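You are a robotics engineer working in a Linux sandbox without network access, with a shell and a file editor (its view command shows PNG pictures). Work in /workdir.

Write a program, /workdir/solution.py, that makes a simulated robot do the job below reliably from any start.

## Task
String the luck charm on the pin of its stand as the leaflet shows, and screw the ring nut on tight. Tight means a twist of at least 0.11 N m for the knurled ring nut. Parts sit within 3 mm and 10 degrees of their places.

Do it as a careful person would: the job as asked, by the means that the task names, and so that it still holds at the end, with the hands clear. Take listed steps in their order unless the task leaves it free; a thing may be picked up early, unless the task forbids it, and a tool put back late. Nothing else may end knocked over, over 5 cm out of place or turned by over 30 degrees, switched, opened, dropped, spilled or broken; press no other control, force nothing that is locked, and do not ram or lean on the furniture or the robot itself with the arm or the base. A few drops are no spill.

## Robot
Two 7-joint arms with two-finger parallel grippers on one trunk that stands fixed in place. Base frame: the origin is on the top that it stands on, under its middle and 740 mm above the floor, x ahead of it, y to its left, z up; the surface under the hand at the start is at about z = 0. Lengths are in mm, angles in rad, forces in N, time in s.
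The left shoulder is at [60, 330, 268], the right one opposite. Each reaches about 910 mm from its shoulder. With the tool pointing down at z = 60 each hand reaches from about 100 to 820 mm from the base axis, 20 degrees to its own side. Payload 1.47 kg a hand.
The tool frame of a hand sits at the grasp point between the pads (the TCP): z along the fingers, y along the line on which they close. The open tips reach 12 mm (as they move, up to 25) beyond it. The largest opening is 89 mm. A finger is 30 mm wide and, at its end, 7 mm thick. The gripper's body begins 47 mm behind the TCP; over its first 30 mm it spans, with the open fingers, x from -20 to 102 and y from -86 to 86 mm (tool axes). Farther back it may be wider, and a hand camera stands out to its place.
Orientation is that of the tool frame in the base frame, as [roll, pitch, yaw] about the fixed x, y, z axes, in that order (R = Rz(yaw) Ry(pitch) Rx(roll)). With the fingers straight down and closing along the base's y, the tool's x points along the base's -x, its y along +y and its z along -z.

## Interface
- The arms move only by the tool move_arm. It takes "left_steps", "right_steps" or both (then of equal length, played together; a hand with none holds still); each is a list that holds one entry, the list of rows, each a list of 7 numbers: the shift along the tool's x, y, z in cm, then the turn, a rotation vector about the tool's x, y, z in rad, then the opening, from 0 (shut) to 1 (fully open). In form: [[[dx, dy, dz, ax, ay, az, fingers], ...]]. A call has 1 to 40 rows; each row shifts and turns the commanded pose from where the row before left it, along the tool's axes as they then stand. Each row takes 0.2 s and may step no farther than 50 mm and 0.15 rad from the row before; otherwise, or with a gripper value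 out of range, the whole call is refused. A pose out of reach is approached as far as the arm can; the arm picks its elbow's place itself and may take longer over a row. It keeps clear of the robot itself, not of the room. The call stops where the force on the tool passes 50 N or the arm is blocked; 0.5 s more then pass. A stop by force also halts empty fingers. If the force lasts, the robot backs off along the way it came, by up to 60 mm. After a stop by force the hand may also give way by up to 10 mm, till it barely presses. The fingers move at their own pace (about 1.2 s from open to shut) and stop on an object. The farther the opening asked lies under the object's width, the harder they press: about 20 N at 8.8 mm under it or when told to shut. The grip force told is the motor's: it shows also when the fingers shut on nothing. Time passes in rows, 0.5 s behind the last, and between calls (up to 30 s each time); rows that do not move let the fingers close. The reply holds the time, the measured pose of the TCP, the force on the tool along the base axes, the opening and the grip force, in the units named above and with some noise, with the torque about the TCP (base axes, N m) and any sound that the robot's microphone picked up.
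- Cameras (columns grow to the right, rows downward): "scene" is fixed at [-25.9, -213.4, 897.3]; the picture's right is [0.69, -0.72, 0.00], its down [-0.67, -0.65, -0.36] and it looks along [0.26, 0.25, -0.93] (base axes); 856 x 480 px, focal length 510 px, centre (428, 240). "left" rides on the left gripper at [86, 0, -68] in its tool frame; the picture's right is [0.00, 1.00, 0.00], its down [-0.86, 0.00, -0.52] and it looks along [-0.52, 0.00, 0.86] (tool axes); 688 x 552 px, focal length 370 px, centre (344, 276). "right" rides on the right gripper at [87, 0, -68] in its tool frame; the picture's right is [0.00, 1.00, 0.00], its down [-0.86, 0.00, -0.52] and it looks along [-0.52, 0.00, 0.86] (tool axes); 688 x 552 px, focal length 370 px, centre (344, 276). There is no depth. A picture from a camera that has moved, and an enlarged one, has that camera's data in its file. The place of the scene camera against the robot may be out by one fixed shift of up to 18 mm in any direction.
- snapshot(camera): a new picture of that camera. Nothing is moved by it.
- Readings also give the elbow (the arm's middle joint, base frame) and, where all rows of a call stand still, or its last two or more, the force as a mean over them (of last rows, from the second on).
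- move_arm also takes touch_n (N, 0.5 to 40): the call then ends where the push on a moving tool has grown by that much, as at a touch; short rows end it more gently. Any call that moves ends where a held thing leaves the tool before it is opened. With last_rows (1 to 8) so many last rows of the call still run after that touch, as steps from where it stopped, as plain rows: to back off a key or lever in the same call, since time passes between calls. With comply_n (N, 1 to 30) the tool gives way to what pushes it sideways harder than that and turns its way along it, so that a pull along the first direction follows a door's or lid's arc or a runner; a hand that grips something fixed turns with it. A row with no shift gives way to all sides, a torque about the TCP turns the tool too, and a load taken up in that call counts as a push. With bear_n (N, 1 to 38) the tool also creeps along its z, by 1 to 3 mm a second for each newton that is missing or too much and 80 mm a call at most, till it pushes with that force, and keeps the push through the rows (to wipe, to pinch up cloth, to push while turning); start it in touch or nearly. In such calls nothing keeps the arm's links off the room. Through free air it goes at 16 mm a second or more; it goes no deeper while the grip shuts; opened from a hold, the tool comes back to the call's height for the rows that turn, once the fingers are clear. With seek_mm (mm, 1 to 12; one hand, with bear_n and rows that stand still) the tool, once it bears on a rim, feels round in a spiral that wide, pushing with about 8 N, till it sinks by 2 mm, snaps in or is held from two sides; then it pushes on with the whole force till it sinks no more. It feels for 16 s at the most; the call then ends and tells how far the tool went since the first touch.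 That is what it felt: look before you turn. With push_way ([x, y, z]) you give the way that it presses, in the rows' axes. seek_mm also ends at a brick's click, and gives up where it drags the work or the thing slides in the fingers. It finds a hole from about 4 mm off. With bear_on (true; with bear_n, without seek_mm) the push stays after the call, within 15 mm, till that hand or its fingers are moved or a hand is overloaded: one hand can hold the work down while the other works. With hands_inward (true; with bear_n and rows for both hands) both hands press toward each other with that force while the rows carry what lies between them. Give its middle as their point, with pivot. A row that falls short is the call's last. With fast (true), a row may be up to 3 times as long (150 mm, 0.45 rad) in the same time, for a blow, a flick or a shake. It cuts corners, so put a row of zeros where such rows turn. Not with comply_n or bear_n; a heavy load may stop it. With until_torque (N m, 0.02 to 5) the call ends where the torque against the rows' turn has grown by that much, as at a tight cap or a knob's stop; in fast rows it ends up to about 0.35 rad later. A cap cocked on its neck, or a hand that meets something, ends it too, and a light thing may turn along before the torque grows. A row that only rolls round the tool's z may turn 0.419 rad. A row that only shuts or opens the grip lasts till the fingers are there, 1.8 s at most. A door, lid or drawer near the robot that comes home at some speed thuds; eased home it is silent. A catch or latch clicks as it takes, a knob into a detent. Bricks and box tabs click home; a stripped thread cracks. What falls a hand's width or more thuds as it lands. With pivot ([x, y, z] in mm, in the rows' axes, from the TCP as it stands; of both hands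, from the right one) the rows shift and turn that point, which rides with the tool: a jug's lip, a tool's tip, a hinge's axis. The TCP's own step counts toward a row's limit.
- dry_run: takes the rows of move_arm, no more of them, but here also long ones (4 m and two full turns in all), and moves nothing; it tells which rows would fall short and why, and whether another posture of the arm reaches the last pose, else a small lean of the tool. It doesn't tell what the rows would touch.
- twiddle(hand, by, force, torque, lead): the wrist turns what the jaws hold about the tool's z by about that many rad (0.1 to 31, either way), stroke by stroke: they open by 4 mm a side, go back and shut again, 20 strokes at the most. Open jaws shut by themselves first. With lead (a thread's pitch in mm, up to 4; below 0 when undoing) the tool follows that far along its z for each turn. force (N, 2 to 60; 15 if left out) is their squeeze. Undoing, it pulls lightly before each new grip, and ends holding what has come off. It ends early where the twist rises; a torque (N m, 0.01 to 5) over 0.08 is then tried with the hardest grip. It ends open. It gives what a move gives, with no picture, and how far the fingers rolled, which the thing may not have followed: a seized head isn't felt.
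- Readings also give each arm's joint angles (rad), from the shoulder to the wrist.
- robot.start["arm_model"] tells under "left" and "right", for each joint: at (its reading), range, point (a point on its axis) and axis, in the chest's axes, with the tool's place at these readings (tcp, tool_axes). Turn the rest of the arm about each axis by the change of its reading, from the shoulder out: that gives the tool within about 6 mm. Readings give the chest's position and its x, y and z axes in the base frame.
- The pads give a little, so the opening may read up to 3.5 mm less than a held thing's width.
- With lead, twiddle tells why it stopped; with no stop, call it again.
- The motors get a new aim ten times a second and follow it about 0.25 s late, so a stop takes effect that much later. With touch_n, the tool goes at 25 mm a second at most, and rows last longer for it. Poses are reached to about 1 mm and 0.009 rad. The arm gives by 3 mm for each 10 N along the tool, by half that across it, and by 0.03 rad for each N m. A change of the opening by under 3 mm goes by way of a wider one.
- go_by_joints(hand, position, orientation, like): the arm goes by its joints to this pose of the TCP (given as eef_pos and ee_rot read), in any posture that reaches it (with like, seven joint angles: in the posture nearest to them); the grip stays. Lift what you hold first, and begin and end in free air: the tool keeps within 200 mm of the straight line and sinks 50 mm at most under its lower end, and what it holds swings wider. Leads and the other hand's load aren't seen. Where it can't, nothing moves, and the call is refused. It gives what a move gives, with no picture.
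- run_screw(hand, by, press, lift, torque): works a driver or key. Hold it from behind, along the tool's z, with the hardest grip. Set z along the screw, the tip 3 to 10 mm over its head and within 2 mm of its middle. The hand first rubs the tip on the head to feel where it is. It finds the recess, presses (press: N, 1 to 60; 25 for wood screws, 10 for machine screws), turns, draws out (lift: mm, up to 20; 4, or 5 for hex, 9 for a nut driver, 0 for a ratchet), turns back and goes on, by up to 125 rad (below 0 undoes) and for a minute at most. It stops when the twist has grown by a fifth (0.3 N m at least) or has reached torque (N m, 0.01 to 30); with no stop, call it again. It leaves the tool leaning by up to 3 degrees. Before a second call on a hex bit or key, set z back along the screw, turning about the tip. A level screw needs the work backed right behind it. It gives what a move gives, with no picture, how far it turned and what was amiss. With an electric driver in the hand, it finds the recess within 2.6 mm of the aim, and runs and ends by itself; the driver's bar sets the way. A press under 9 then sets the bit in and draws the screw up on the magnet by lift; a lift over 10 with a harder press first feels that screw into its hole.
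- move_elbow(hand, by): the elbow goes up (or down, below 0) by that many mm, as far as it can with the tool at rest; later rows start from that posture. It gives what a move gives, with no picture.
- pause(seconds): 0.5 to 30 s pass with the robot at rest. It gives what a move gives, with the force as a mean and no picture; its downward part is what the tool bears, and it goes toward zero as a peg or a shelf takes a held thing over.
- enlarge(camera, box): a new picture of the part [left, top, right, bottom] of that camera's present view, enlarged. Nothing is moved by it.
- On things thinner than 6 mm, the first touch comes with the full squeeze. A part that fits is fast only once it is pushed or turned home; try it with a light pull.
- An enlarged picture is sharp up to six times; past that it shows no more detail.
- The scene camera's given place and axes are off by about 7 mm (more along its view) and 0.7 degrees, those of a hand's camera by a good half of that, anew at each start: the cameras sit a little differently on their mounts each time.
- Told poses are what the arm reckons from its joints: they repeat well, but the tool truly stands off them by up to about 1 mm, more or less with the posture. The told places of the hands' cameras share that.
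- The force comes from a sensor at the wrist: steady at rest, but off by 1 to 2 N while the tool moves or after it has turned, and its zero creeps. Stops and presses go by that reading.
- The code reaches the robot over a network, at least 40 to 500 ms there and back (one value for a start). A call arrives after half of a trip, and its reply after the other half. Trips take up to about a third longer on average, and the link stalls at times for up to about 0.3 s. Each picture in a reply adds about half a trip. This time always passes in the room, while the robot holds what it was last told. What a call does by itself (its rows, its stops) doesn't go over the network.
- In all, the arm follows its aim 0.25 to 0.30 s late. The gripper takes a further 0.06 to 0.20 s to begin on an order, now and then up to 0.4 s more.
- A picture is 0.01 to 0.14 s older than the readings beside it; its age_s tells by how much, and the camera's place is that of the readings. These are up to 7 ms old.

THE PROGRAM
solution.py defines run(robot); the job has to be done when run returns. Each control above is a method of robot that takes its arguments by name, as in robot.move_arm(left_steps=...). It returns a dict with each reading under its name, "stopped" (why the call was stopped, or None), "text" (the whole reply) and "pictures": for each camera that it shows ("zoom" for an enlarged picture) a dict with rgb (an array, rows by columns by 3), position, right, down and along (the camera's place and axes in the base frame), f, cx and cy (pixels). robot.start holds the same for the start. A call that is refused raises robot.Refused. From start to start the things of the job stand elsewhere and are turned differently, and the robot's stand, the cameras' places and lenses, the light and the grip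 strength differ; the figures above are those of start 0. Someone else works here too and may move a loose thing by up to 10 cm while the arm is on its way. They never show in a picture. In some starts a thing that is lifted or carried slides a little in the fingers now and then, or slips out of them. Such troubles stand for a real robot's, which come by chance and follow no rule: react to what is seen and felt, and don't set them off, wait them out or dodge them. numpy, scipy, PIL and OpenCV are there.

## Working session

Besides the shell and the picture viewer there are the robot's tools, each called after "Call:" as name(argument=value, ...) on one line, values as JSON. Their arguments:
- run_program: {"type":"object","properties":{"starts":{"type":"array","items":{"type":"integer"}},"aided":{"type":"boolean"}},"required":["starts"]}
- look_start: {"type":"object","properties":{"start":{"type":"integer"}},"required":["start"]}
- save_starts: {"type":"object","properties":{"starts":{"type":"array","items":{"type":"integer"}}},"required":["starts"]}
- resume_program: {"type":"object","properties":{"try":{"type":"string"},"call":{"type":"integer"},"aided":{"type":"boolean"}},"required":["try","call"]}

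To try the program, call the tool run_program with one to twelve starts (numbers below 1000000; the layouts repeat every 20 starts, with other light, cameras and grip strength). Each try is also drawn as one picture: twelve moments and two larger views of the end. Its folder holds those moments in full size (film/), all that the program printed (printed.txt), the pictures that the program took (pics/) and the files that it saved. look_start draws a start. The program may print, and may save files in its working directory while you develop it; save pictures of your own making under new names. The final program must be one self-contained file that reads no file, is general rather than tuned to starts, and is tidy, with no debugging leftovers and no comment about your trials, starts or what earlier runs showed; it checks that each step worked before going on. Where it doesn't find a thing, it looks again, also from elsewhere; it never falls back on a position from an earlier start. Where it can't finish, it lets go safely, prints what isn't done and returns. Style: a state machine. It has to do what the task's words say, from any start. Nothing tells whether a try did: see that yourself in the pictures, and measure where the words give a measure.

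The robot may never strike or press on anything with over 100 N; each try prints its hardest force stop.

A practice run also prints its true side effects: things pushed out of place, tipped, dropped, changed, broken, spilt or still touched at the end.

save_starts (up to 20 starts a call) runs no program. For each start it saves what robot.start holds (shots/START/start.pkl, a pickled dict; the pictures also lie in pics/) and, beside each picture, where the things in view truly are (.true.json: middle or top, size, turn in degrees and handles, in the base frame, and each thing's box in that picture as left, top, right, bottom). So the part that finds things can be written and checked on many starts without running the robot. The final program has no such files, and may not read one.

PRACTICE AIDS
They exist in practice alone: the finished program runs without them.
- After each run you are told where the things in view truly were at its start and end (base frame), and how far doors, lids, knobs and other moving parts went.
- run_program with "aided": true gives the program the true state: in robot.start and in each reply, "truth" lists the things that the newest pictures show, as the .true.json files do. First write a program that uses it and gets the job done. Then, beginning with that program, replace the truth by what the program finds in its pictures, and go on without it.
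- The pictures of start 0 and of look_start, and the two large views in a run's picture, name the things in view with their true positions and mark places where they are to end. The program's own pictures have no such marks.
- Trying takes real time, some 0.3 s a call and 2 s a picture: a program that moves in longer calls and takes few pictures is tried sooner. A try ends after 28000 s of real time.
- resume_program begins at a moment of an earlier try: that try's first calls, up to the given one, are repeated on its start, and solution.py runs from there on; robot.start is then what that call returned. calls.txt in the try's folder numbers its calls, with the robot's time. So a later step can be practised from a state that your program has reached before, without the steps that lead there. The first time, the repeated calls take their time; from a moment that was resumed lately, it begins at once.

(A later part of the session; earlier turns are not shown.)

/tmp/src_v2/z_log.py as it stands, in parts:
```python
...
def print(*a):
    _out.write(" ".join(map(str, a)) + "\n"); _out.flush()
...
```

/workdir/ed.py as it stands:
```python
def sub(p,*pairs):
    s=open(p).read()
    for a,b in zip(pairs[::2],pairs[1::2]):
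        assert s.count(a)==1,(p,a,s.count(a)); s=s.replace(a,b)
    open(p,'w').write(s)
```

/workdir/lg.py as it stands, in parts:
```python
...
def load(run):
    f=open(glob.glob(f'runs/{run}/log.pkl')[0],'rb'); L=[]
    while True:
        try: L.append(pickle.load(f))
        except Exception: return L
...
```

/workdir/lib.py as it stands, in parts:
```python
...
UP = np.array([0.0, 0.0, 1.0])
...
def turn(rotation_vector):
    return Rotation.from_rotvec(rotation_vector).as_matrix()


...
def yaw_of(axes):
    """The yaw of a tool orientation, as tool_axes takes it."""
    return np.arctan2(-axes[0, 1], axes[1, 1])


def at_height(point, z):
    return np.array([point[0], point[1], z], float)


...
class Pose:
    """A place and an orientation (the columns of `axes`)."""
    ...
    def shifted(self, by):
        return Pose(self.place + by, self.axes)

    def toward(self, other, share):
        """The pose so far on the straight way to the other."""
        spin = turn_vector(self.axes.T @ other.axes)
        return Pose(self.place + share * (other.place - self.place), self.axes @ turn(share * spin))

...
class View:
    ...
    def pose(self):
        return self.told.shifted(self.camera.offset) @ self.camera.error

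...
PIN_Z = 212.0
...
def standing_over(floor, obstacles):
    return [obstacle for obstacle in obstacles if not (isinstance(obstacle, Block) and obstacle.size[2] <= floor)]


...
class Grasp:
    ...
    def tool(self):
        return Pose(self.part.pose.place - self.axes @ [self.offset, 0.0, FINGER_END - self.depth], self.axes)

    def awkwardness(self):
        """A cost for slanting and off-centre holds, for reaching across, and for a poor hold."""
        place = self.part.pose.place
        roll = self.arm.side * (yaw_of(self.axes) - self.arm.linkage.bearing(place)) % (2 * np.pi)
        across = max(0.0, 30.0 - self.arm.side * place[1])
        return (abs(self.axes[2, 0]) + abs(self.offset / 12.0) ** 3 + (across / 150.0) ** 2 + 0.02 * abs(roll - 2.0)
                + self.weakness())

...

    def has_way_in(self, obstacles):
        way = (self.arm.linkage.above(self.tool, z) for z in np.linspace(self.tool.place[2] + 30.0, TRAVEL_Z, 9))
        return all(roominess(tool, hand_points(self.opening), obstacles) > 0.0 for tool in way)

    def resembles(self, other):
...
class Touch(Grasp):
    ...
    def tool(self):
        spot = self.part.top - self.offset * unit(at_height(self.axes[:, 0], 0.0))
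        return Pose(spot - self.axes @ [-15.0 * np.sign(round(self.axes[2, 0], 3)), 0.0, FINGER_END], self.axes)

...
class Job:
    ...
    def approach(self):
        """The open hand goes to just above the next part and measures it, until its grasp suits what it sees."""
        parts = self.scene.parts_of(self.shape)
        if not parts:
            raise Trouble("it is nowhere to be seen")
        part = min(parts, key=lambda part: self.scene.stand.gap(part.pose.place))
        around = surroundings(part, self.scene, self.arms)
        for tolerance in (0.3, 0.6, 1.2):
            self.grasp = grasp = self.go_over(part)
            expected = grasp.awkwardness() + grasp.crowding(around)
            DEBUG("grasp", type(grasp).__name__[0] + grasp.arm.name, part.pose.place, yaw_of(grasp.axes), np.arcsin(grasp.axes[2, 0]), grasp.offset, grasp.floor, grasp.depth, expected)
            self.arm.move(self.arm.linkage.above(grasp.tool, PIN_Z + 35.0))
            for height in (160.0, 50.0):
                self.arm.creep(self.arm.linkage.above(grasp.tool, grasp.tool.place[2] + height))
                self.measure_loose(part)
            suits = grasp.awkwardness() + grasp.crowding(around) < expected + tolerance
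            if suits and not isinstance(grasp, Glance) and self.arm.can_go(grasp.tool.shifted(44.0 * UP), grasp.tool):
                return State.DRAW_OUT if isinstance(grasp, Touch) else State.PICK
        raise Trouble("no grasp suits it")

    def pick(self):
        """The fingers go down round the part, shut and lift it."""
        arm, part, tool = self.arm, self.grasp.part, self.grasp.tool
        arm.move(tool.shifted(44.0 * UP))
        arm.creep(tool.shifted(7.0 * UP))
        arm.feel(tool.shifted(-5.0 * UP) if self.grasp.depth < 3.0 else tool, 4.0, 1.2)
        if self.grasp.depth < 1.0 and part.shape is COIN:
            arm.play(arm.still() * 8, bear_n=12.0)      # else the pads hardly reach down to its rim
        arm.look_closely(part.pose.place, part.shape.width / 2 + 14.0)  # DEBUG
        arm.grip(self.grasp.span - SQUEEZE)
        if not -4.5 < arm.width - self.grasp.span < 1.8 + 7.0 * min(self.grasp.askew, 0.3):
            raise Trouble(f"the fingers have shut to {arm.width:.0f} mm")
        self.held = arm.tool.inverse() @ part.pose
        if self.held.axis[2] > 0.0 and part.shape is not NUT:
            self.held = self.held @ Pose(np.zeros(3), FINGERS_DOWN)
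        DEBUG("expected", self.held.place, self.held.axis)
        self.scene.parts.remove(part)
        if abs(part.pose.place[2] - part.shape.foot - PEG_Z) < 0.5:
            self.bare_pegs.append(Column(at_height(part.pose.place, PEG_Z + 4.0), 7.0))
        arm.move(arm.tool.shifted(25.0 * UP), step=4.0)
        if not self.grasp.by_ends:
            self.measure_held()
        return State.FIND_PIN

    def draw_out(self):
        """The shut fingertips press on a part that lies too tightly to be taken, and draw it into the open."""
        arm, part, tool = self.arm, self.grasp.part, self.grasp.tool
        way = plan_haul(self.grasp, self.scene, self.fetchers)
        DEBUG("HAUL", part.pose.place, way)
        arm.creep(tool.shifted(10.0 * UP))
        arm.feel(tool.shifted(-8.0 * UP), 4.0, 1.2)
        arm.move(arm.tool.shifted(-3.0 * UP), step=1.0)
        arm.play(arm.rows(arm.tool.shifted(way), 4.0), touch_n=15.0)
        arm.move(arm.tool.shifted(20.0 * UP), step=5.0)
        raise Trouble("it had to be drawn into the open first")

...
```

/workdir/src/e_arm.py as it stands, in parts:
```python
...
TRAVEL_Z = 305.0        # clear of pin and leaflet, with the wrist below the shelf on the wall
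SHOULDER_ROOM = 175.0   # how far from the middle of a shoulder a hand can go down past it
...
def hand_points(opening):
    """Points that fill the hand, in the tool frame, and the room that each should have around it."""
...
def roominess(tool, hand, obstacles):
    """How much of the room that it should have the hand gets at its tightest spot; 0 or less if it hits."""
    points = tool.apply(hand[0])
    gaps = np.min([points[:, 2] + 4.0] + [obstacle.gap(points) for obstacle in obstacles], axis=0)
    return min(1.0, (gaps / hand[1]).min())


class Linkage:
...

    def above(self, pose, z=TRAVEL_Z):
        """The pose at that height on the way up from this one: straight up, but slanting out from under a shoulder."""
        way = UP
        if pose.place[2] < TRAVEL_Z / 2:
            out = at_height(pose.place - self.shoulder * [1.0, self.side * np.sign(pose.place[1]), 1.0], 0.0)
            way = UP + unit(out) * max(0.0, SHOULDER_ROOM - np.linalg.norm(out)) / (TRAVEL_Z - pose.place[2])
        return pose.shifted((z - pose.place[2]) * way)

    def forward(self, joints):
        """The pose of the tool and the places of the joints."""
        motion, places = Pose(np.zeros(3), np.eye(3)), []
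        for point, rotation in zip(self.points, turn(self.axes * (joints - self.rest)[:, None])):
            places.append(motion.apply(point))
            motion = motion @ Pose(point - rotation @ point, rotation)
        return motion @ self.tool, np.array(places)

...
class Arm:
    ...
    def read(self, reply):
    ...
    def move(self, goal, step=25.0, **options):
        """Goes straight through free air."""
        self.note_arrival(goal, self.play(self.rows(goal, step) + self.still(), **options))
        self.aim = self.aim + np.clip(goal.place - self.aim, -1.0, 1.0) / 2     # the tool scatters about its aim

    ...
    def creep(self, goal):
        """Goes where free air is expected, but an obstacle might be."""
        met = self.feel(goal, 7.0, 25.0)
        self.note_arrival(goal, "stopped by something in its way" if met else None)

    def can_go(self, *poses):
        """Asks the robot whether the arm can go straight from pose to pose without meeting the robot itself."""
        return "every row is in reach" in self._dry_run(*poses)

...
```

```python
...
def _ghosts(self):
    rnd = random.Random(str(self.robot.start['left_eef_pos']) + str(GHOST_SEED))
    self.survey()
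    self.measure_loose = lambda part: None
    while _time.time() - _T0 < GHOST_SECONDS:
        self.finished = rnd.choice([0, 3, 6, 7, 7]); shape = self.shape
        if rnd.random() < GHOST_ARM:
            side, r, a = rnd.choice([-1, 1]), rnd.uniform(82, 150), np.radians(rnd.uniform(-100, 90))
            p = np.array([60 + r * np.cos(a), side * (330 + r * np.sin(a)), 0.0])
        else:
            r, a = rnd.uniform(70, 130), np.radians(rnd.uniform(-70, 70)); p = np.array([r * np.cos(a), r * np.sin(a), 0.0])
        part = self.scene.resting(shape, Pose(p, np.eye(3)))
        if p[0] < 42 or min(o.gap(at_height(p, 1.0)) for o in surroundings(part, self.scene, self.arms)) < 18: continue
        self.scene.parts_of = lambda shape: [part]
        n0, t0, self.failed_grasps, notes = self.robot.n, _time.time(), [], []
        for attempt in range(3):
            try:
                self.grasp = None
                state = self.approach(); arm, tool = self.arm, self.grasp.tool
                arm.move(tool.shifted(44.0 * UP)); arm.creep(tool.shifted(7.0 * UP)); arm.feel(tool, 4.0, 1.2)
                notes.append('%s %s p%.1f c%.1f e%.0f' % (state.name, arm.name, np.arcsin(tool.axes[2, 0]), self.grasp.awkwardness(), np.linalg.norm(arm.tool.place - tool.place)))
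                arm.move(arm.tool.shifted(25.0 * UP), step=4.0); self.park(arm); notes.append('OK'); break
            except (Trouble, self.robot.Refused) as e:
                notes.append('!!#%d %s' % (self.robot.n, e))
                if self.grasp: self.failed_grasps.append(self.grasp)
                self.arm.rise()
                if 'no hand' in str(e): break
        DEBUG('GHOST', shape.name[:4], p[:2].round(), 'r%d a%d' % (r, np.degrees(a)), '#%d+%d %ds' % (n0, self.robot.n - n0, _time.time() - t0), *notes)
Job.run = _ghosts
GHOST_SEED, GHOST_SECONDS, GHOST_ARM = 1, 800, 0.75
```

Call:
run_program(starts=[2,6,8,11,10,19], aided=true)

```text
start 2: the program ran to its end; ended at 1112 s after 969 calls; force stops 0; side effects: none; picture: runs/032_start2/film.png
truly, at the start (base frame, mm): stringing stand middle [283.0, 37.0, 106.0], turned -74.0 degrees; rosewood bead middle [371.0, 311.0, 17.0], turned -154.0 degrees; large brass coin middle [335.0, -100.0, 19.0], turned -90.0 degrees; jade disc middle [405.0, -100.0, 23.0], turned -90.0 degrees; lacquer bead middle [382.0, 264.0, 21.0], turned -97.0 degrees; jade disc middle [405.0, -175.0, 23.0], turned -90.0 degrees; large brass coin middle [335.0, -175.0, 19.0], turned -90.0 degrees; porcelain bead middle [358.0, 218.0, 17.0], turned -173.0 degrees; knurled ring nut middle [451.0, -316.0, 19.0], turned 81.0 degrees; luck charm leaflet middle [565.0, 109.0, 133.0], turned -87.0 degrees; amber bead middle [398.0, 188.0, 18.0], turned -81.0 degrees; bead board middle [353.0, 247.0, 4.0], turned -81.0 degrees; onyx bead middle [308.0, 306.0, 17.0], turned -81.0 degrees; coin board middle [370.0, -165.0, 11.0], turned -90.0 degrees
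truly, at the end (base frame, mm): stringing stand middle [283.0, 37.0, 106.0], turned -74.0 degrees; rosewood bead middle [371.0, 311.0, 17.0], turned -154.0 degrees; large brass coin middle [335.0, -100.0, 19.0], turned -90.0 degrees; jade disc middle [405.0, -100.0, 23.0], turned -90.0 degrees; lacquer bead middle [382.0, 264.0, 21.0], turned -97.0 degrees; jade disc middle [405.0, -175.0, 23.0], turned -90.0 degrees; large brass coin middle [335.0, -175.0, 19.0], turned -90.0 degrees; porcelain bead middle [358.0, 218.0, 17.0], turned -173.0 degrees; knurled ring nut middle [451.0, -316.0, 19.0], turned 81.0 degrees; onyx bead middle [308.0, 306.0, 17.0], turned -81.0 degrees; red t-shirt middle [249.0, 807.0, 43.0], its own corners (two of the hem, then the upper outer ends) [[168.0, 819.0, 7.0], [257.0, 834.0, 6.0], [268.0, 707.0, 6.0], [195.0, 883.0, 7.0]], the middle of its top edge [337.0, 747.0, 7.0], 16% lying open; bamboo washing basket middle [150.0, 800.0, 38.0], turned -90.0 degrees; bead board middle [353.0, 247.0, 4.0], turned -81.0 degrees; coin board middle [370.0, -165.0, 11.0], turned -90.0 degrees

start 6: the program ran to its end; ended at 769 s after 736 calls; force stops 0; side effects: none; picture: runs/032_start6/film.png
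truly, at the start (base frame, mm): stringing stand middle [341.0, 40.0, 106.0], turned -91.0 degrees; rosewood bead middle [264.0, -95.0, 9.0], turned -38.0 degrees; large brass coin middle [335.0, -100.0, 19.0], turned -90.0 degrees; jade disc middle [405.0, -100.0, 23.0], turned -90.0 degrees; lacquer bead middle [241.0, 234.0, 13.0], turned -103.0 degrees; jade disc middle [405.0, -175.0, 23.0], turned -90.0 degrees; large brass coin middle [335.0, -175.0, 19.0], turned -90.0 degrees; porcelain bead middle [473.0, 326.0, 9.0], turned 143.0 degrees; knurled ring nut middle [456.0, -209.0, 21.0], turned -78.0 degrees; coin board middle [370.0, -165.0, 11.0], turned -90.0 degrees; amber bead middle [405.0, 170.0, 18.0], turned -90.0 degrees; luck charm leaflet middle [569.0, 39.0, 133.0], turned -92.0 degrees; bead board middle [370.0, 235.0, 4.0], turned -90.0 degrees; onyx bead middle [335.0, 300.0, 17.0], turned -90.0 degrees
truly, at the end (base frame, mm): stringing stand middle [341.0, 40.0, 106.0], turned -91.0 degrees; rosewood bead middle [264.0, -95.0, 9.0], turned -38.0 degrees; large brass coin middle [335.0, -100.0, 19.0], turned -90.0 degrees; jade disc middle [405.0, -100.0, 23.0], turned -90.0 degrees; lacquer bead middle [241.0, 234.0, 13.0], turned -103.0 degrees; jade disc middle [405.0, -175.0, 23.0], turned -90.0 degrees; large brass coin middle [335.0, -175.0, 19.0], turned -90.0 degrees; porcelain bead middle [473.0, 326.0, 9.0], turned 143.0 degrees; knurled ring nut middle [456.0, -209.0, 21.0], turned -78.0 degrees; onyx bead middle [335.0, 300.0, 17.0], turned -90.0 degrees; red t-shirt middle [249.0, 807.0, 43.0], its own corners (two of the hem, then the upper outer ends) [[168.0, 819.0, 7.0], [257.0, 834.0, 6.0], [268.0, 707.0, 6.0], [195.0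, 883.0, 7.0]], the middle of its top edge [337.0, 747.0, 7.0], 16% lying open; bamboo washing basket middle [150.0, 800.0, 38.0], turned -90.0 degrees; coin board middle [370.0, -165.0, 11.0], turned -90.0 degrees; bead board middle [370.0, 235.0, 4.0], turned -90.0 degrees

start 8: the program ran to its end; ended at 919 s after 513 calls; force stops 0; side effects: none; picture: runs/032_start8/film.png
truly, at the start (base frame, mm): stringing stand middle [336.0, -79.0, 106.0], turned 89.0 degrees; rosewood bead middle [152.0, -187.0, 9.0], turned 93.0 degrees; large brass coin middle [291.0, -201.0, 19.0], turned -88.0 degrees; jade disc middle [361.0, -199.0, 23.0], turned -88.0 degrees; lacquer bead middle [399.0, 270.0, 13.0], turned -165.0 degrees; jade disc middle [363.0, -274.0, 23.0], turned -88.0 degrees; large brass coin middle [293.0, -276.0, 19.0], turned -88.0 degrees; porcelain bead middle [210.0, -95.0, 9.0], turned -31.0 degrees; knurled ring nut middle [224.0, -238.0, 19.0], turned 1.0 degrees; luck charm leaflet middle [520.0, -56.0, 133.0], turned -89.0 degrees; amber bead middle [361.0, 70.0, 18.0], turned -82.0 degrees; coin board middle [328.0, -265.0, 11.0], turned -88.0 degrees; bead board middle [317.0, 130.0, 4.0], turned -82.0 degrees; onyx bead middle [273.0, 189.0, 17.0], turned -82.0 degrees
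truly, at the end (base frame, mm): stringing stand middle [336.0, -79.0, 106.0], turned 89.0 degrees; rosewood bead middle [152.0, -187.0, 9.0], turned 93.0 degrees; lacquer bead middle [399.0, 270.0, 13.0], turned -165.0 degrees; jade disc middle [363.0, -274.0, 23.0], turned -88.0 degrees; large brass coin middle [293.0, -276.0, 19.0], turned -88.0 degrees; porcelain bead middle [210.0, -95.0, 9.0], turned -31.0 degrees; knurled ring nut middle [224.0, -238.0, 19.0], turned 1.0 degrees; red t-shirt middle [199.0, 707.0, 43.0], its own corners (two of the hem, then the upper outer ends) [[118.0, 719.0, 7.0], [207.0, 734.0, 6.0], [218.0, 607.0, 6.0], [145.0, 783.0, 7.0]], the middle of its top edge [287.0, 647.0, 7.0], 16% lying open; coin board middle [328.0, -265.0, 11.0], turned -88.0 degrees; bamboo washing basket middle [100.0, 700.0, 38.0], turned -90.0 degrees; amber bead middle [361.0, 70.0, 18.0], turned -82.0 degrees; luck charm leaflet middle [520.0, -56.0, 133.0], turned -89.0 degrees

start 11: the program ran to its end; ended at 695 s after 582 calls; force stops 0; side effects: none; picture: runs/032_start11/film.png
truly, at the start (base frame, mm): stringing stand middle [289.0, -67.0, 106.0], turned 173.0 degrees; rosewood bead middle [374.0, 268.0, 9.0], turned -87.0 degrees; large brass coin middle [335.0, -200.0, 19.0], turned -90.0 degrees; jade disc middle [405.0, -200.0, 23.0], turned -90.0 degrees; lacquer bead middle [435.0, 149.0, 21.0], turned -94.0 degrees; jade disc middle [405.0, -275.0, 23.0], turned -90.0 degrees; large brass coin middle [335.0, -275.0, 19.0], turned -90.0 degrees; porcelain bead middle [411.0, -89.0, 9.0], turned 173.0 degrees; knurled ring nut middle [320.0, -428.0, 19.0], turned 146.0 degrees; luck charm leaflet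 middle [564.0, -80.0, 133.0], turned -89.0 degrees; amber bead middle [405.0, 70.0, 18.0], turned -90.0 degrees; coin board middle [370.0, -265.0, 11.0], turned -90.0 degrees; bead board middle [370.0, 135.0, 4.0], turned -90.0 degrees; onyx bead middle [335.0, 200.0, 17.0], turned -90.0 degrees
truly, at the end (base frame, mm): stringing stand middle [289.0, -67.0, 106.0], turned 173.0 degrees; rosewood bead middle [374.0, 268.0, 9.0], turned -87.0 degrees; large brass coin middle [335.0, -200.0, 19.0], turned -90.0 degrees; jade disc middle [405.0, -200.0, 23.0], turned -90.0 degrees; lacquer bead middle [435.0, 149.0, 21.0], turned -94.0 degrees; jade disc middle [405.0, -275.0, 23.0], turned -90.0 degrees; large brass coin middle [335.0, -275.0, 19.0], turned -90.0 degrees; porcelain bead middle [411.0, -89.0, 9.0], turned 173.0 degrees; knurled ring nut middle [320.0, -428.0, 19.0], turned 146.0 degrees; red t-shirt middle [249.0, 707.0, 43.0], its own corners (two of the hem, then the upper outer ends) [[168.0, 719.0, 7.0], [257.0, 734.0, 6.0], [268.0, 607.0, 6.0], [195.0, 783.0, 7.0]], the middle of its top edge [337.0, 647.0, 7.0], 16% lying open; bamboo washing basket middle [150.0, 700.0, 38.0], turned -90.0 degrees; coin board middle [370.0, -265.0, 11.0], turned -90.0 degrees; checked towel middle [44.0, 700.0, 22.0], its own corners [[-48.0, 799.0, 31.0], [-48.0, 593.0, 34.0], [139.0, 606.0, 6.0], [150.0, 817.0, 6.0]], 36% lying open; onyx bead middle [335.0, 200.0, 17.0], turned -90.0 degrees

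start 10: the program ran to its end; ended at 773 s after 510 calls; force stops 0; side effects: none; picture: runs/032_start10/film.png
truly, at the start (base frame, mm): stringing stand middle [152.0, -15.0, 106.0], turned 18.0 degrees; rosewood bead middle [165.0, 300.0, 9.0], turned 19.0 degrees; large brass coin middle [185.0, -150.0, 19.0], turned -90.0 degrees; jade disc middle [255.0, -150.0, 23.0], turned -90.0 degrees; lacquer bead middle [207.0, 386.0, 13.0], turned 40.0 degrees; jade disc middle [255.0, -225.0, 23.0], turned -90.0 degrees; large brass coin middle [185.0, -225.0, 19.0], turned -90.0 degrees; porcelain bead middle [305.0, 320.0, 9.0], turned 79.0 degrees; knurled ring nut middle [139.0, -203.0, 19.0], turned 102.0 degrees; luck charm leaflet middle [415.0, -10.0, 133.0], turned -91.0 degrees; amber bead middle [255.0, 120.0, 18.0], turned -90.0 degrees; coin board middle [220.0, -215.0, 11.0], turned -90.0 degrees; bead board middle [220.0, 185.0, 4.0], turned -90.0 degrees; onyx bead middle [185.0, 250.0, 17.0], turned -90.0 degrees
truly, at the end (base frame, mm): stringing stand middle [152.0, -15.0, 106.0], turned 18.0 degrees; rosewood bead middle [165.0, 300.0, 9.0], turned 19.0 degrees; large brass coin middle [185.0, -150.0, 19.0], turned -90.0 degrees; jade disc middle [255.0, -150.0, 23.0], turned -90.0 degrees; lacquer bead middle [207.0, 386.0, 13.0], turned 40.0 degrees; jade disc middle [255.0, -225.0, 23.0], turned -90.0 degrees; large brass coin middle [185.0, -225.0, 19.0], turned -90.0 degrees; porcelain bead middle [305.0, 320.0, 9.0], turned 79.0 degrees; knurled ring nut middle [139.0, -203.0, 19.0], turned 102.0 degrees; red t-shirt middle [99.0, 757.0, 43.0], its own corners (two of the hem, then the upper outer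 ends) [[18.0, 769.0, 7.0], [107.0, 784.0, 6.0], [118.0, 657.0, 6.0], [45.0, 833.0, 7.0]], the middle of its top edge [187.0, 697.0, 7.0], 16% lying open; onyx bead middle [185.0, 250.0, 17.0], turned -90.0 degrees; coin board middle [220.0, -215.0, 11.0], turned -90.0 degrees

start 19: the program ran to its end; ended at 646 s after 601 calls; force stops 0; side effects: none; picture: runs/032_start19/film.png
truly, at the start (base frame, mm): stringing stand middle [252.0, -13.0, 106.0], turned -12.0 degrees; rosewood bead middle [362.0, 286.0, 17.0], turned 17.0 degrees; large brass coin middle [335.0, -150.0, 19.0], turned -90.0 degrees; jade disc middle [405.0, -150.0, 23.0], turned -90.0 degrees; lacquer bead middle [375.0, 214.0, 21.0], turned 96.0 degrees; jade disc middle [405.0, -225.0, 23.0], turned -90.0 degrees; large brass coin middle [335.0, -225.0, 19.0], turned -90.0 degrees; porcelain bead middle [493.0, 263.0, 9.0], turned 90.0 degrees; knurled ring nut middle [456.0, -213.0, 19.0], turned -116.0 degrees; luck charm leaflet middle [580.0, -15.0, 133.0], turned -90.0 degrees; amber bead middle [408.0, 150.0, 18.0], turned -85.0 degrees; coin board middle [370.0, -215.0, 11.0], turned -90.0 degrees; bead board middle [367.0, 212.0, 4.0], turned -85.0 degrees; onyx bead middle [326.0, 273.0, 17.0], turned -85.0 degrees
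truly, at the end (base frame, mm): stringing stand middle [252.0, -13.0, 106.0], turned -12.0 degrees; rosewood bead middle [362.0, 286.0, 17.0], turned 17.0 degrees; large brass coin middle [335.0, -150.0, 19.0], turned -90.0 degrees; jade disc middle [405.0, -150.0, 23.0], turned -90.0 degrees; lacquer bead middle [375.0, 214.0, 21.0], turned 96.0 degrees; jade disc middle [405.0, -225.0, 23.0], turned -90.0 degrees; large brass coin middle [335.0, -225.0, 19.0], turned -90.0 degrees; porcelain bead middle [493.0, 263.0, 9.0], turned 90.0 degrees; knurled ring nut middle [456.0, -213.0, 19.0], turned -116.0 degrees; bamboo washing basket middle [150.0, 750.0, 38.0], turned -90.0 degrees; onyx bead middle [326.0, 273.0, 17.0], turned -85.0 degrees; coin board middle [370.0, -215.0, 11.0], turned -90.0 degrees; bead board middle [367.0, 212.0, 4.0], turned -85.0 degrees
```

```bash
cd /workdir; for d in runs/032*; do grep -H -E "GHOST|leant|Traceback" $d/out.txt | sed 's/runs.032_start//; s/.out.txt:GHOST//' | cut -c1-210; done
```

```text
10 ring [ 153. -386.] r109 a31 #27+43 76s !!#54 no grasp suits it PICK right p-0.5 c2.1 e0 OK
10 ring [46. 82.] r93 a60 #70+34 48s PICK right p-0.3 c1.9 e0 OK
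10 porc [  94. -421.] r97 a69 #104+41 77s !!#129 no grasp suits it PICK right p-0.5 c2.0 e1 OK
10 ring [  72. -182.] r148 a-85 #145+17 37s PICK right p-0.3 c1.3 e1 OK
10 lacq [ 124. -415.] r106 a52 #162+44 88s !!#190 the right arm fell short of its aim PICK right p-0.5 c1.3 e1 OK
10 ring [  83. -218.] r114 a-78 #206+16 39s PICK right p-0.5 c2.1 e1 OK
10 lacq [ 115. -193.] r147 a-68 #222+18 42s PICK right p-0.4 c1.8 e1 OK
10 ring [ 205. -342.] r145 a4 #240+15 30s PICK right p0.4 c2.1 e1 OK
10 porc [ 113. -407.] r93 a55 #255+109 173s !!#290 no grasp suits it !!#317 no grasp suits it !!#362 no grasp suits it
10 rose [ 147. -339.] r87 a6 #364+132 144s !!#496 no hand can get at it
11 porc [ 192. -338.] r131 a3 #28+16 42s PICK right p-0.4 c1.6 e0 OK
11 lacq [159. 357.] r102 a15 #44+148 171s !!#85 no grasp suits it !!#112 no grasp suits it !!#190 no grasp suits it
11 ring [ 96. -16.] r97 a-9 #192+15 31s PICK right p-0.3 c1.4 e0 OK
11 ring [149. 340.] r89 a6 #207+146 162s !!#353 no hand can get at it
11 rose [ 107. -215.] r123 a-67 #353+16 34s PICK right p-0.4 c1.5 e1 OK
11 porc [ 132. -251.] r107 a-47 #369+42 92s !!#395 no grasp suits it PICK right p-0.5 c2.0 e1 OK
11 rose [ 136. -397.] r101 a41 #411+127 148s !!#458 no grasp suits it !!#469 the right arm fell short of its aim !!#536 no grasp suits it
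11 ring [ 94. -44.] r103 a-24 #538+15 26s PICK right p-0.3 c1.4 e1 OK
11 porc [194. 350.] r135 a8 #553+15 27s PICK left p-0.4 c1.6 e1 OK
11 ring [ 183. -352.] r125 a10 #568+14 28s PICK right p-0.4 c1.7 e1 OK
19 ring [143. 339.] r83 a6 #27+91 99s !!#118 no hand can get at it
19 rose [106.  -0.] r106 a0 #118+16 29s PICK right p-0.2 c0.9 e1 OK
19 lacq [ 96. 444.] r119 a72 #134+15 25s PICK left p-0.4 c1.0 e0 OK
19 rose [180. 254.] r141 a-32 #149+15 30s PICK left p-0.4 c1.5 e0 OK
19 rose [ 146. -250.] r116 a-42 #164+14 30s PICK right p-0.4 c1.5 e1 OK
19 rose [101. 204.] r132 a-71 #178+17 31s PICK left p-0.4 c1.5 e1 OK
19 ring [ 85. 196.] r136 a-79 #195+18 40s PICK left p-0.4 c1.7 e1 OK
19 ring [131. 384.] r89 a37 #213+92 88s !!#305 no hand can get at it
19 rose [ 122. -243.] r107 a-54 #305+16 30s PICK right p-0.5 c1.9 e1 OK
19 ring [109.  68.] r128 a32 #321+16 27s PICK left p0.1 c0.6 e1 OK
19 ring [ 125. -436.] r123 a58 #337+15 33s PICK right p-0.4 c1.7 e1 OK
19 ring [116.  28.] r119 a13 #352+16 33s PICK left p-0.2 c0.9 e1 OK
19 rose [  96. -227.] r108 a-70 #368+18 35s PICK right p-0.5 c1.9 e1 OK
19 porc [199. 353.] r141 a9 #386+14 31s PICK left p-0.4 c1.6 e0 OK
19 lacq [ 136. -367.] r84 a26 #400+74 73s !!#474 no hand can get at it
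19 ring [87. 79.] r117 a42 #474+16 23s PICK left p0.1 c0.6 e1 OK
19 ring [ 143. -326.] r82 a-2 #490+96 93s !!#586 no hand can get at it
19 ring [ 206. -357.] r148 a10 #586+15 28s PICK right p-0.3 c1.3 e1 OK
2 ring [111. 434.] r115 a63 #27+16 34s PICK left p-0.5 c2.1 e1 OK
2 porc [159. 300.] r102 a-16 #43+162 212s !!#83 no grasp suits it !!#143 no grasp suits it !!#203 no grasp suits it
2 porc [ 129. -266.] r93 a-42 #205+225 313s !!#241 no grasp suits it !!#335 no grasp suits it !!#428 no grasp suits it
2 lacq [ 78. 204.] r127 a-81 #430+20 35s PICK left p-0.4 c1.0 e1 OK
2 ring [119. 417.] r104 a55 #450+26 41s !!#460 the left arm fell short of its aim PICK left p-0.5 c2.1 e0 OK
2 ring [ 100. -246.] r93 a-64 #476+14 26s PICK right p-0.5 c2.1 e0 OK
2 lacq [ 144. -296.] r90 a-22 #490+479 545s !!#626 no grasp suits it !!#806 no grasp suits it PICK left p0.7 c8.2 e1 OK
6 lacq [  61. -239.] r91 a-89 #26+17 35s PICK right p-0.5 c1.3 e1 OK
6 ring [ 90. 228.] r106 a-73 #43+18 27s PICK left p-0.5 c2.1 e1 OK
6 porc [ 129. -391.] r92 a41 #61+255 257s !!#123 no grasp suits it !!#188 no grasp suits it !!#314 no grasp suits it
6 porc [ 161. -394.] r119 a32 #316+14 26s PICK right p-0.4 c1.6 e0 OK
6 rose [43. 60.] r74 a54 #330+32 56s PICK right p-0.2 c1.4 e1 OK
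6 porc [124. -27.] r127 a-12 #362+17 32s PICK right p-0.1 c0.8 e1 OK
6 rose [ 136. -366.] r84 a25 #379+70 83s !!#449 no hand can get at it
6 lacq [166. 424.] r141 a41 #449+15 29s PICK left p-0.3 c0.7 e0 OK
6 ring [ 141. -383.] r96 a33 #464+264 258s !!#508 no grasp suits it !!#618 no grasp suits it !!#726 no grasp suits it
8 lacq [ 149. -334.] r88 a2 #27+143 175s !!#170 no hand can get at it
8 ring [  78. -242.] r89 a-78 #170+26 55s PICK right p-0.5 c2.1 e1 OK
8 ring [ 68. 197.] r132 a-86 #196+18 43s PICK left p-0.4 c1.7 e1 OK
8 ring [109. 227.] r113 a-64 #214+17 37s PICK left p-0.5 c2.1 e1 OK
8 lacq [128. -17.] r128 a-7 #231+17 33s PICK right p-0.1 c0.3 e1 OK
8 lacq [177. 323.] r116 a-3 #248+15 32s PICK left p-0.4 c1.0 e1 OK
8 porc [187. 349.] r128 a8 #263+15 34s PICK left p-0.4 c1.6 e1 OK
8 porc [109.   7.] r108 a3 #278+16 36s PICK left p-0.2 c0.8 e1 OK
8 porc [ 115. -423.] r108 a59 #294+15 32s PICK right p-0.5 c2.0 e1 OK
8 ring [159. 271.] r115 a-30 #309+14 35s PICK left p-0.5 c2.1 e0 OK
8 ring [185. 362.] r128 a14 #323+14 32s PICK left p-0.4 c1.7 e0 OK
8 ring [121.  24.] r123 a11 #337+16 35s PICK left p-0.2 c0.9 e1 OK
8 porc [109.  35.] r114 a17 #353+16 29s PICK left p-0.2 c0.8 e0 OK
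8 ring [74. 76.] r106 a45 #369+15 30s PICK left p-0.2 c0.9 e1 OK
8 ring [ 102. -259.] r82 a-59 #384+129 228s !!#410 no grasp suits it !!#461 no grasp suits it !!#511 no grasp suits it
```

```bash
cd /workdir && python3 - <<'E'
from ed import sub
s=open('src/e_arm.py').read()
i=s.index('    def above(self'); j=s.index('    def forward(self')
sub('src/e_arm.py',s[i:j],'''    def above(self, pose):
        """Where the way up from that pose ends.  Under a shoulder it slants outward, along the faces of the pads."""
        out = at_height(pose.place - self.shoulder * [1.0, self.side * np.sign(pose.place[1]), 1.0], 0.0)
        along = np.cross(pose.axes[:, 1], UP)
        lack = max(0.0, SHOULDER_ROOM ** 2 - out @ out) if pose.place[2] < TRAVEL_Z / 2 else 0.0
        slant = np.copysign(np.sqrt((out @ along) ** 2 + lack), out @ along) - out @ along
        return Pose(at_height(pose.place + slant * along, TRAVEL_Z), pose.axes)

    def lifted(self, pose, by):
        """The pose so much higher on the way up."""
        return pose.toward(self.above(pose), by / (TRAVEL_Z - pose.place[2]))

''')
sub('src/f_grasp.py',
'''        way = (self.arm.linkage.above(self.tool, z) for z in np.linspace(self.tool.place[2] + 30.0, TRAVEL_Z, 9))
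        return all(roominess(tool, hand_points(self.opening), obstacles) > 0.0 for tool in way)
''','''        hand, obstacles = hand_points(self.opening), standing_over(self.floor, obstacles)
        rooms = [roominess(self.over(height), hand, obstacles) for height in (0, 10, 20, 35, *range(50, 240, 30))]
        return min(rooms) > rooms[0] / 2
''',
'''    def has_way_in(self, obstacles):
''','''    def has_way_in(self, obstacles):
        """Whether the way down, which may slant, is about as free as the grasp itself."""
''',
'''    def awkwardness(self):
''','''    def over(self, height):
        return self.arm.linkage.lifted(self.tool, height)

    def awkwardness(self):
''')
sub('src/g_job.py',
'self.arm.move(self.arm.linkage.above(grasp.tool, PIN_Z + 35.0))','self.arm.move(grasp.over(PIN_Z + 35.0 - grasp.tool.place[2]))',
'self.arm.creep(self.arm.linkage.above(grasp.tool, grasp.tool.place[2] + height))','self.arm.creep(grasp.over(height))',
'self.arm.can_go(grasp.tool.shifted(44.0 * UP), grasp.tool):','self.arm.can_go(grasp.over(44.0), grasp.tool):',
'''        arm, part, tool = self.arm, self.grasp.part, self.grasp.tool
        arm.move(tool.shifted(44.0 * UP))
        arm.creep(tool.shifted(7.0 * UP))
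''','''        arm, part, tool = self.arm, self.grasp.part, self.grasp.tool
        arm.move(self.grasp.over(44.0))
        arm.creep(self.grasp.over(7.0))
''',
'arm.move(arm.tool.shifted(25.0 * UP), step=4.0)','arm.move(arm.linkage.lifted(arm.tool, 25.0), step=4.0)',
'arm.creep(tool.shifted(10.0 * UP))','arm.creep(self.grasp.over(10.0))')
sub('src/x_ghost.py','arm.move(tool.shifted(44.0 * UP)); arm.creep(tool.shifted(7.0 * UP))','arm.move(self.grasp.over(44)); arm.creep(self.grasp.over(7))',
'arm.move(arm.tool.shifted(25.0 * UP), step=4.0)','arm.move(arm.linkage.lifted(arm.tool, 25.0), step=4.0)',
'rnd.uniform(82, 150)','rnd.uniform(86, 112)','= 1, 800, 0.75','= 2, 700, 1.0')
E
./mk.sh src/x_ghost.py; awk 'length>120' lib.py | grep -v DEBUG; sed -n '/#165 /,/#170 /p' runs/032_start8/out.txt | sed -E 's/row [0-9]+, [0-9, ]+/rows /' | cut -c1-200; cat > t_g.py <<'E'
import lg,re,sys
from lib import *
L=lg.load(sys.argv[1]); a,b=map(int,sys.argv[2:4]); cur=L[0][2]; o=[]
for n,(name,k,r,tag) in enumerate(L[:b]):
    if name=='dry_run' and n>=a:
        h='left' if 'left_steps' in k else 'right'
        p=Pose(np.array(cur[h+'_eef_pos']),Rotation.from_euler('xyz',cur[h+'_ee_rot']).as_matrix()); p0=p
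        for row in k[h+'_steps'][0]: p=p@Pose(10*np.array(row[:3]),turn(row[3:6]))
        t=r['text']; res='OK' if 'every' in t else 'POST' if 'another' in t else 'lean' if 'it does with' in t else ''
        sh=re.findall(r'short by (\d+)',t)
        o.append('%s%d:%.0f/%.1f%s'%(h[0],p.place[2]/10,np.degrees(yaw_of(p.axes)),np.arcsin(p.axes[2,0]),res))
    elif 'left_eef_pos' in r: cur=r
print(' '.join(o))
E
python3 t_g.py 032_start19 213 305
```

```text
   #165 dry_run  left hand would fall short: rows (row 30: the arm would meet the robot's body; short by 18.0 mm and 0.07 rad; no clear posture reaches the last pose from here)
   #166 dry_run  right hand would fall short: rows (row 26: the arm would meet the robot's body; short by 11.0 mm and 0.105 rad; no clear posture reaches the last pose from here)
   #167 dry_run  right hand would fall short: rows (row 11: the arm would meet the robot's body; short by 6.0 mm and 0.017 rad; no clear posture reaches the last pose from here)
   #168 dry_run  right hand would fall short: rows (row 11: the arm would meet the robot's body; short by 16.0 mm and 0.052 rad; no clear posture reaches the last pose from here)
   #169 dry_run  right hand would fall short: rows (row 25: the arm would meet the robot's body; short by 12.0 mm and 0.105 rad; no clear posture reaches the last pose from here)
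   #170 dry_run  left hand would fall short: row 23 (row 23: the arm would meet the robot's body; short by 31.0 mm and 0.035 rad; no clear posture reaches the last pose from here)
l3:-142/-0.5lean l3:-150/-0.5 l3:-135/-0.5OK l3:-135/-0.5POST l3:-158/-0.5 l3:-128/-0.5POST l3:-128/-0.5POST l3:-150/-0.6lean l3:-142/-0.6POST l3:-142/-0.6POST l3:-135/-0.6POST l3:-135/-0.6POST l3:-172/-0.5 l3:-165/-0.5 l3:-120/-0.5POST l3:-120/-0.5POST l3:-112/-0.5POST l3:-112/-0.5POST l3:-158/-0.6 l3:-128/-0.6 l3:-165/-0.6 l3:-173/-0.6 l3:-120/-0.6 l3:-112/-0.6 l3:172/-0.6 l3:-180/-0.6 l3:-105/-0.6 l3:-97/-0.6 l3:165/-0.6 l3:-90/-0.6 l3:157/-0.6 l3:-83/-0.6 l6:-158/-0.5 l6:-150/-0.5 l6:-142/-0.5 l6:-135/-0.5 l6:-128/-0.5 l6:165/-0.6 l6:172/-0.6 l6:-180/-0.6 l6:-173/-0.6 l6:-165/-0.6 l6:-158/-0.6 l6:-150/-0.6 l6:-142/-0.6 l6:-135/-0.6 l6:-128/-0.6 l6:-120/-0.6 l6:-112/-0.6 l6:-105/-0.6 l6:-98/-0.6 l6:-90/-0.6 r2:-37/0.9 l7:-172/-0.5 l7:-165/-0.5 l7:-157/-0.5 l7:-150/-0.5 l7:-142/-0.5 l7:-135/-0.5 l7:-128/-0.5 l7:-120/-0.5 l7:-112/-0.5 l7:172/-0.6 l7:-180/-0.6 l7:-172/-0.6 l7:-165/-0.6 l7:-158/-0.6 l7:-150/-0.6 l7:-143/-0.6 l7:-135/-0.6 l7:-128/-0.6 l7:-120/-0.6 l7:-112/-0.6 l7:-105/-0.6 l7:-98/-0.6 r2:-38/1.0 l7:165/-0.6 l7:-90/-0.6
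```

Call:
run_program(starts=[2,6,8,11,19], aided=true)

```text
start 2: the program ran to its end; ended at 658 s after 453 calls; force stops 0; side effects: none; picture: runs/033_start2/film.png
truly, at the start (base frame, mm): stringing stand middle [283.0, 37.0, 106.0], turned -74.0 degrees; rosewood bead middle [371.0, 311.0, 17.0], turned -154.0 degrees; large brass coin middle [335.0, -100.0, 19.0], turned -90.0 degrees; jade disc middle [405.0, -100.0, 23.0], turned -90.0 degrees; lacquer bead middle [382.0, 264.0, 21.0], turned -97.0 degrees; jade disc middle [405.0, -175.0, 23.0], turned -90.0 degrees; large brass coin middle [335.0, -175.0, 19.0], turned -90.0 degrees; porcelain bead middle [358.0, 218.0, 17.0], turned -173.0 degrees; knurled ring nut middle [451.0, -316.0, 19.0], turned 81.0 degrees; luck charm leaflet middle [565.0, 109.0, 133.0], turned -87.0 degrees; amber bead middle [398.0, 188.0, 18.0], turned -81.0 degrees; bead board middle [353.0, 247.0, 4.0], turned -81.0 degrees; onyx bead middle [308.0, 306.0, 17.0], turned -81.0 degrees; coin board middle [370.0, -165.0, 11.0], turned -90.0 degrees
truly, at the end (base frame, mm): stringing stand middle [283.0, 37.0, 106.0], turned -74.0 degrees; rosewood bead middle [371.0, 311.0, 17.0], turned -154.0 degrees; large brass coin middle [335.0, -100.0, 19.0], turned -90.0 degrees; jade disc middle [405.0, -100.0, 23.0], turned -90.0 degrees; lacquer bead middle [382.0, 264.0, 21.0], turned -97.0 degrees; jade disc middle [405.0, -175.0, 23.0], turned -90.0 degrees; large brass coin middle [335.0, -175.0, 19.0], turned -90.0 degrees; porcelain bead middle [358.0, 218.0, 17.0], turned -173.0 degrees; knurled ring nut middle [451.0, -316.0, 19.0], turned 81.0 degrees; onyx bead middle [308.0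, 306.0, 17.0], turned -81.0 degrees; red t-shirt middle [249.0, 807.0, 43.0], its own corners (two of the hem, then the upper outer ends) [[168.0, 819.0, 7.0], [257.0, 834.0, 6.0], [268.0, 707.0, 6.0], [195.0, 883.0, 7.0]], the middle of its top edge [337.0, 747.0, 7.0], 16% lying open; bamboo washing basket middle [150.0, 800.0, 38.0], turned -90.0 degrees; bead board middle [353.0, 247.0, 4.0], turned -81.0 degrees; coin board middle [370.0, -165.0, 11.0], turned -90.0 degrees

start 6: the program ran to its end; ended at 440 s after 645 calls; force stops 0; side effects: none; picture: runs/033_start6/film.png
truly, at the start (base frame, mm): stringing stand middle [341.0, 40.0, 106.0], turned -91.0 degrees; rosewood bead middle [264.0, -95.0, 9.0], turned -38.0 degrees; large brass coin middle [335.0, -100.0, 19.0], turned -90.0 degrees; jade disc middle [405.0, -100.0, 23.0], turned -90.0 degrees; lacquer bead middle [241.0, 234.0, 13.0], turned -103.0 degrees; jade disc middle [405.0, -175.0, 23.0], turned -90.0 degrees; large brass coin middle [335.0, -175.0, 19.0], turned -90.0 degrees; porcelain bead middle [473.0, 326.0, 9.0], turned 143.0 degrees; knurled ring nut middle [456.0, -209.0, 21.0], turned -78.0 degrees; coin board middle [370.0, -165.0, 11.0], turned -90.0 degrees; amber bead middle [405.0, 170.0, 18.0], turned -90.0 degrees; luck charm leaflet middle [569.0, 39.0, 133.0], turned -92.0 degrees; bead board middle [370.0, 235.0, 4.0], turned -90.0 degrees; onyx bead middle [335.0, 300.0, 17.0], turned -90.0 degrees
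truly, at the end (base frame, mm): stringing stand middle [341.0, 40.0, 106.0], turned -91.0 degrees; rosewood bead middle [264.0, -95.0, 9.0], turned -38.0 degrees; large brass coin middle [335.0, -100.0, 19.0], turned -90.0 degrees; jade disc middle [405.0, -100.0, 23.0], turned -90.0 degrees; lacquer bead middle [241.0, 234.0, 13.0], turned -103.0 degrees; jade disc middle [405.0, -175.0, 23.0], turned -90.0 degrees; large brass coin middle [335.0, -175.0, 19.0], turned -90.0 degrees; porcelain bead middle [473.0, 326.0, 9.0], turned 143.0 degrees; knurled ring nut middle [456.0, -209.0, 21.0], turned -78.0 degrees; onyx bead middle [335.0, 300.0, 17.0], turned -90.0 degrees; red t-shirt middle [249.0, 807.0, 43.0], its own corners (two of the hem, then the upper outer ends) [[168.0, 819.0, 7.0], [257.0, 834.0, 6.0], [268.0, 707.0, 6.0], [195.0, 883.0, 7.0]], the middle of its top edge [337.0, 747.0, 7.0], 16% lying open; bamboo washing basket middle [150.0, 800.0, 38.0], turned -90.0 degrees; bead board middle [370.0, 235.0, 4.0], turned -90.0 degrees; coin board middle [370.0, -165.0, 11.0], turned -90.0 degrees

start 8: the program ran to its end; ended at 683 s after 442 calls; force stops 0; side effects: none; picture: runs/033_start8/film.png
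truly, at the start (base frame, mm): stringing stand middle [336.0, -79.0, 106.0], turned 89.0 degrees; rosewood bead middle [152.0, -187.0, 9.0], turned 93.0 degrees; large brass coin middle [291.0, -201.0, 19.0], turned -88.0 degrees; jade disc middle [361.0, -199.0, 23.0], turned -88.0 degrees; lacquer bead middle [399.0, 270.0, 13.0], turned -165.0 degrees; jade disc middle [363.0, -274.0, 23.0], turned -88.0 degrees; large brass coin middle [293.0, -276.0, 19.0], turned -88.0 degrees; porcelain bead middle [210.0, -95.0, 9.0], turned -31.0 degrees; knurled ring nut middle [224.0, -238.0, 19.0], turned 1.0 degrees; luck charm leaflet middle [520.0, -56.0, 133.0], turned -89.0 degrees; amber bead middle [361.0, 70.0, 18.0], turned -82.0 degrees; coin board middle [328.0, -265.0, 11.0], turned -88.0 degrees; bead board middle [317.0, 130.0, 4.0], turned -82.0 degrees; onyx bead middle [273.0, 189.0, 17.0], turned -82.0 degrees
truly, at the end (base frame, mm): stringing stand middle [336.0, -79.0, 106.0], turned 89.0 degrees; rosewood bead middle [152.0, -187.0, 9.0], turned 93.0 degrees; large brass coin middle [291.0, -201.0, 19.0], turned -88.0 degrees; jade disc middle [361.0, -199.0, 23.0], turned -88.0 degrees; lacquer bead middle [399.0, 270.0, 13.0], turned -165.0 degrees; jade disc middle [363.0, -274.0, 23.0], turned -88.0 degrees; large brass coin middle [293.0, -276.0, 19.0], turned -88.0 degrees; porcelain bead middle [210.0, -95.0, 9.0], turned -31.0 degrees; knurled ring nut middle [224.0, -238.0, 19.0], turned 1.0 degrees; red t-shirt middle [199.0, 707.0, 43.0], its own corners (two of the hem, then the upper outer ends) [[118.0, 719.0, 7.0], [207.0, 734.0, 6.0], [218.0, 607.0, 6.0], [145.0, 783.0, 7.0]], the middle of its top edge [287.0, 647.0, 7.0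], 16% lying open; bamboo washing basket middle [100.0, 700.0, 38.0], turned -90.0 degrees; coin board middle [328.0, -265.0, 11.0], turned -88.0 degrees

start 11: the program ran to its end; ended at 645 s after 701 calls; force stops 0; side effects: none; picture: runs/033_start11/film.png
truly, at the start (base frame, mm): stringing stand middle [289.0, -67.0, 106.0], turned 173.0 degrees; rosewood bead middle [374.0, 268.0, 9.0], turned -87.0 degrees; large brass coin middle [335.0, -200.0, 19.0], turned -90.0 degrees; jade disc middle [405.0, -200.0, 23.0], turned -90.0 degrees; lacquer bead middle [435.0, 149.0, 21.0], turned -94.0 degrees; jade disc middle [405.0, -275.0, 23.0], turned -90.0 degrees; large brass coin middle [335.0, -275.0, 19.0], turned -90.0 degrees; porcelain bead middle [411.0, -89.0, 9.0], turned 173.0 degrees; knurled ring nut middle [320.0, -428.0, 19.0], turned 146.0 degrees; luck charm leaflet middle [564.0, -80.0, 133.0], turned -89.0 degrees; amber bead middle [405.0, 70.0, 18.0], turned -90.0 degrees; coin board middle [370.0, -265.0, 11.0], turned -90.0 degrees; bead board middle [370.0, 135.0, 4.0], turned -90.0 degrees; onyx bead middle [335.0, 200.0, 17.0], turned -90.0 degrees
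truly, at the end (base frame, mm): stringing stand middle [289.0, -67.0, 106.0], turned 173.0 degrees; rosewood bead middle [374.0, 268.0, 9.0], turned -87.0 degrees; large brass coin middle [335.0, -200.0, 19.0], turned -90.0 degrees; jade disc middle [405.0, -200.0, 23.0], turned -90.0 degrees; lacquer bead middle [435.0, 149.0, 21.0], turned -94.0 degrees; jade disc middle [405.0, -275.0, 23.0], turned -90.0 degrees; large brass coin middle [335.0, -275.0, 19.0], turned -90.0 degrees; porcelain bead middle [411.0, -89.0, 9.0], turned 173.0 degrees; knurled ring nut middle [320.0, -428.0, 19.0], turned 146.0 degrees; red t-shirt middle [249.0, 707.0, 43.0], its own corners (two of the hem, then the upper outer ends) [[168.0, 719.0, 7.0], [257.0, 734.0, 6.0], [268.0, 607.0, 6.0], [195.0, 783.0, 7.0]], the middle of its top edge [337.0, 647.0, 7.0], 16% lying open; bamboo washing basket middle [150.0, 700.0, 38.0], turned -90.0 degrees; coin board middle [370.0, -265.0, 11.0], turned -90.0 degrees; checked towel middle [44.0, 700.0, 22.0], its own corners [[-48.0, 799.0, 31.0], [-48.0, 593.0, 34.0], [139.0, 606.0, 6.0], [150.0, 817.0, 6.0]], 36% lying open; onyx bead middle [335.0, 200.0, 17.0], turned -90.0 degrees

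start 19: the program ran to its end; ended at 655 s after 529 calls; force stops 0; side effects: none; picture: runs/033_start19/film.png
truly, at the start (base frame, mm): stringing stand middle [252.0, -13.0, 106.0], turned -12.0 degrees; rosewood bead middle [362.0, 286.0, 17.0], turned 17.0 degrees; large brass coin middle [335.0, -150.0, 19.0], turned -90.0 degrees; jade disc middle [405.0, -150.0, 23.0], turned -90.0 degrees; lacquer bead middle [375.0, 214.0, 21.0], turned 96.0 degrees; jade disc middle [405.0, -225.0, 23.0], turned -90.0 degrees; large brass coin middle [335.0, -225.0, 19.0], turned -90.0 degrees; porcelain bead middle [493.0, 263.0, 9.0], turned 90.0 degrees; knurled ring nut middle [456.0, -213.0, 19.0], turned -116.0 degrees; luck charm leaflet middle [580.0, -15.0, 133.0], turned -90.0 degrees; amber bead middle [408.0, 150.0, 18.0], turned -85.0 degrees; coin board middle [370.0, -215.0, 11.0], turned -90.0 degrees; bead board middle [367.0, 212.0, 4.0], turned -85.0 degrees; onyx bead middle [326.0, 273.0, 17.0], turned -85.0 degrees
truly, at the end (base frame, mm): stringing stand middle [252.0, -13.0, 106.0], turned -12.0 degrees; rosewood bead middle [362.0, 286.0, 17.0], turned 17.0 degrees; large brass coin middle [335.0, -150.0, 19.0], turned -90.0 degrees; jade disc middle [405.0, -150.0, 23.0], turned -90.0 degrees; lacquer bead middle [375.0, 214.0, 21.0], turned 96.0 degrees; jade disc middle [405.0, -225.0, 23.0], turned -90.0 degrees; large brass coin middle [335.0, -225.0, 19.0], turned -90.0 degrees; porcelain bead middle [493.0, 263.0, 9.0], turned 90.0 degrees; knurled ring nut middle [456.0, -213.0, 19.0], turned -116.0 degrees; bamboo washing basket middle [150.0, 750.0, 38.0], turned -90.0 degrees; onyx bead middle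 [326.0, 273.0, 17.0], turned -85.0 degrees; coin board middle [370.0, -215.0, 11.0], turned -90.0 degrees; bead board middle [367.0, 212.0, 4.0], turned -85.0 degrees
```

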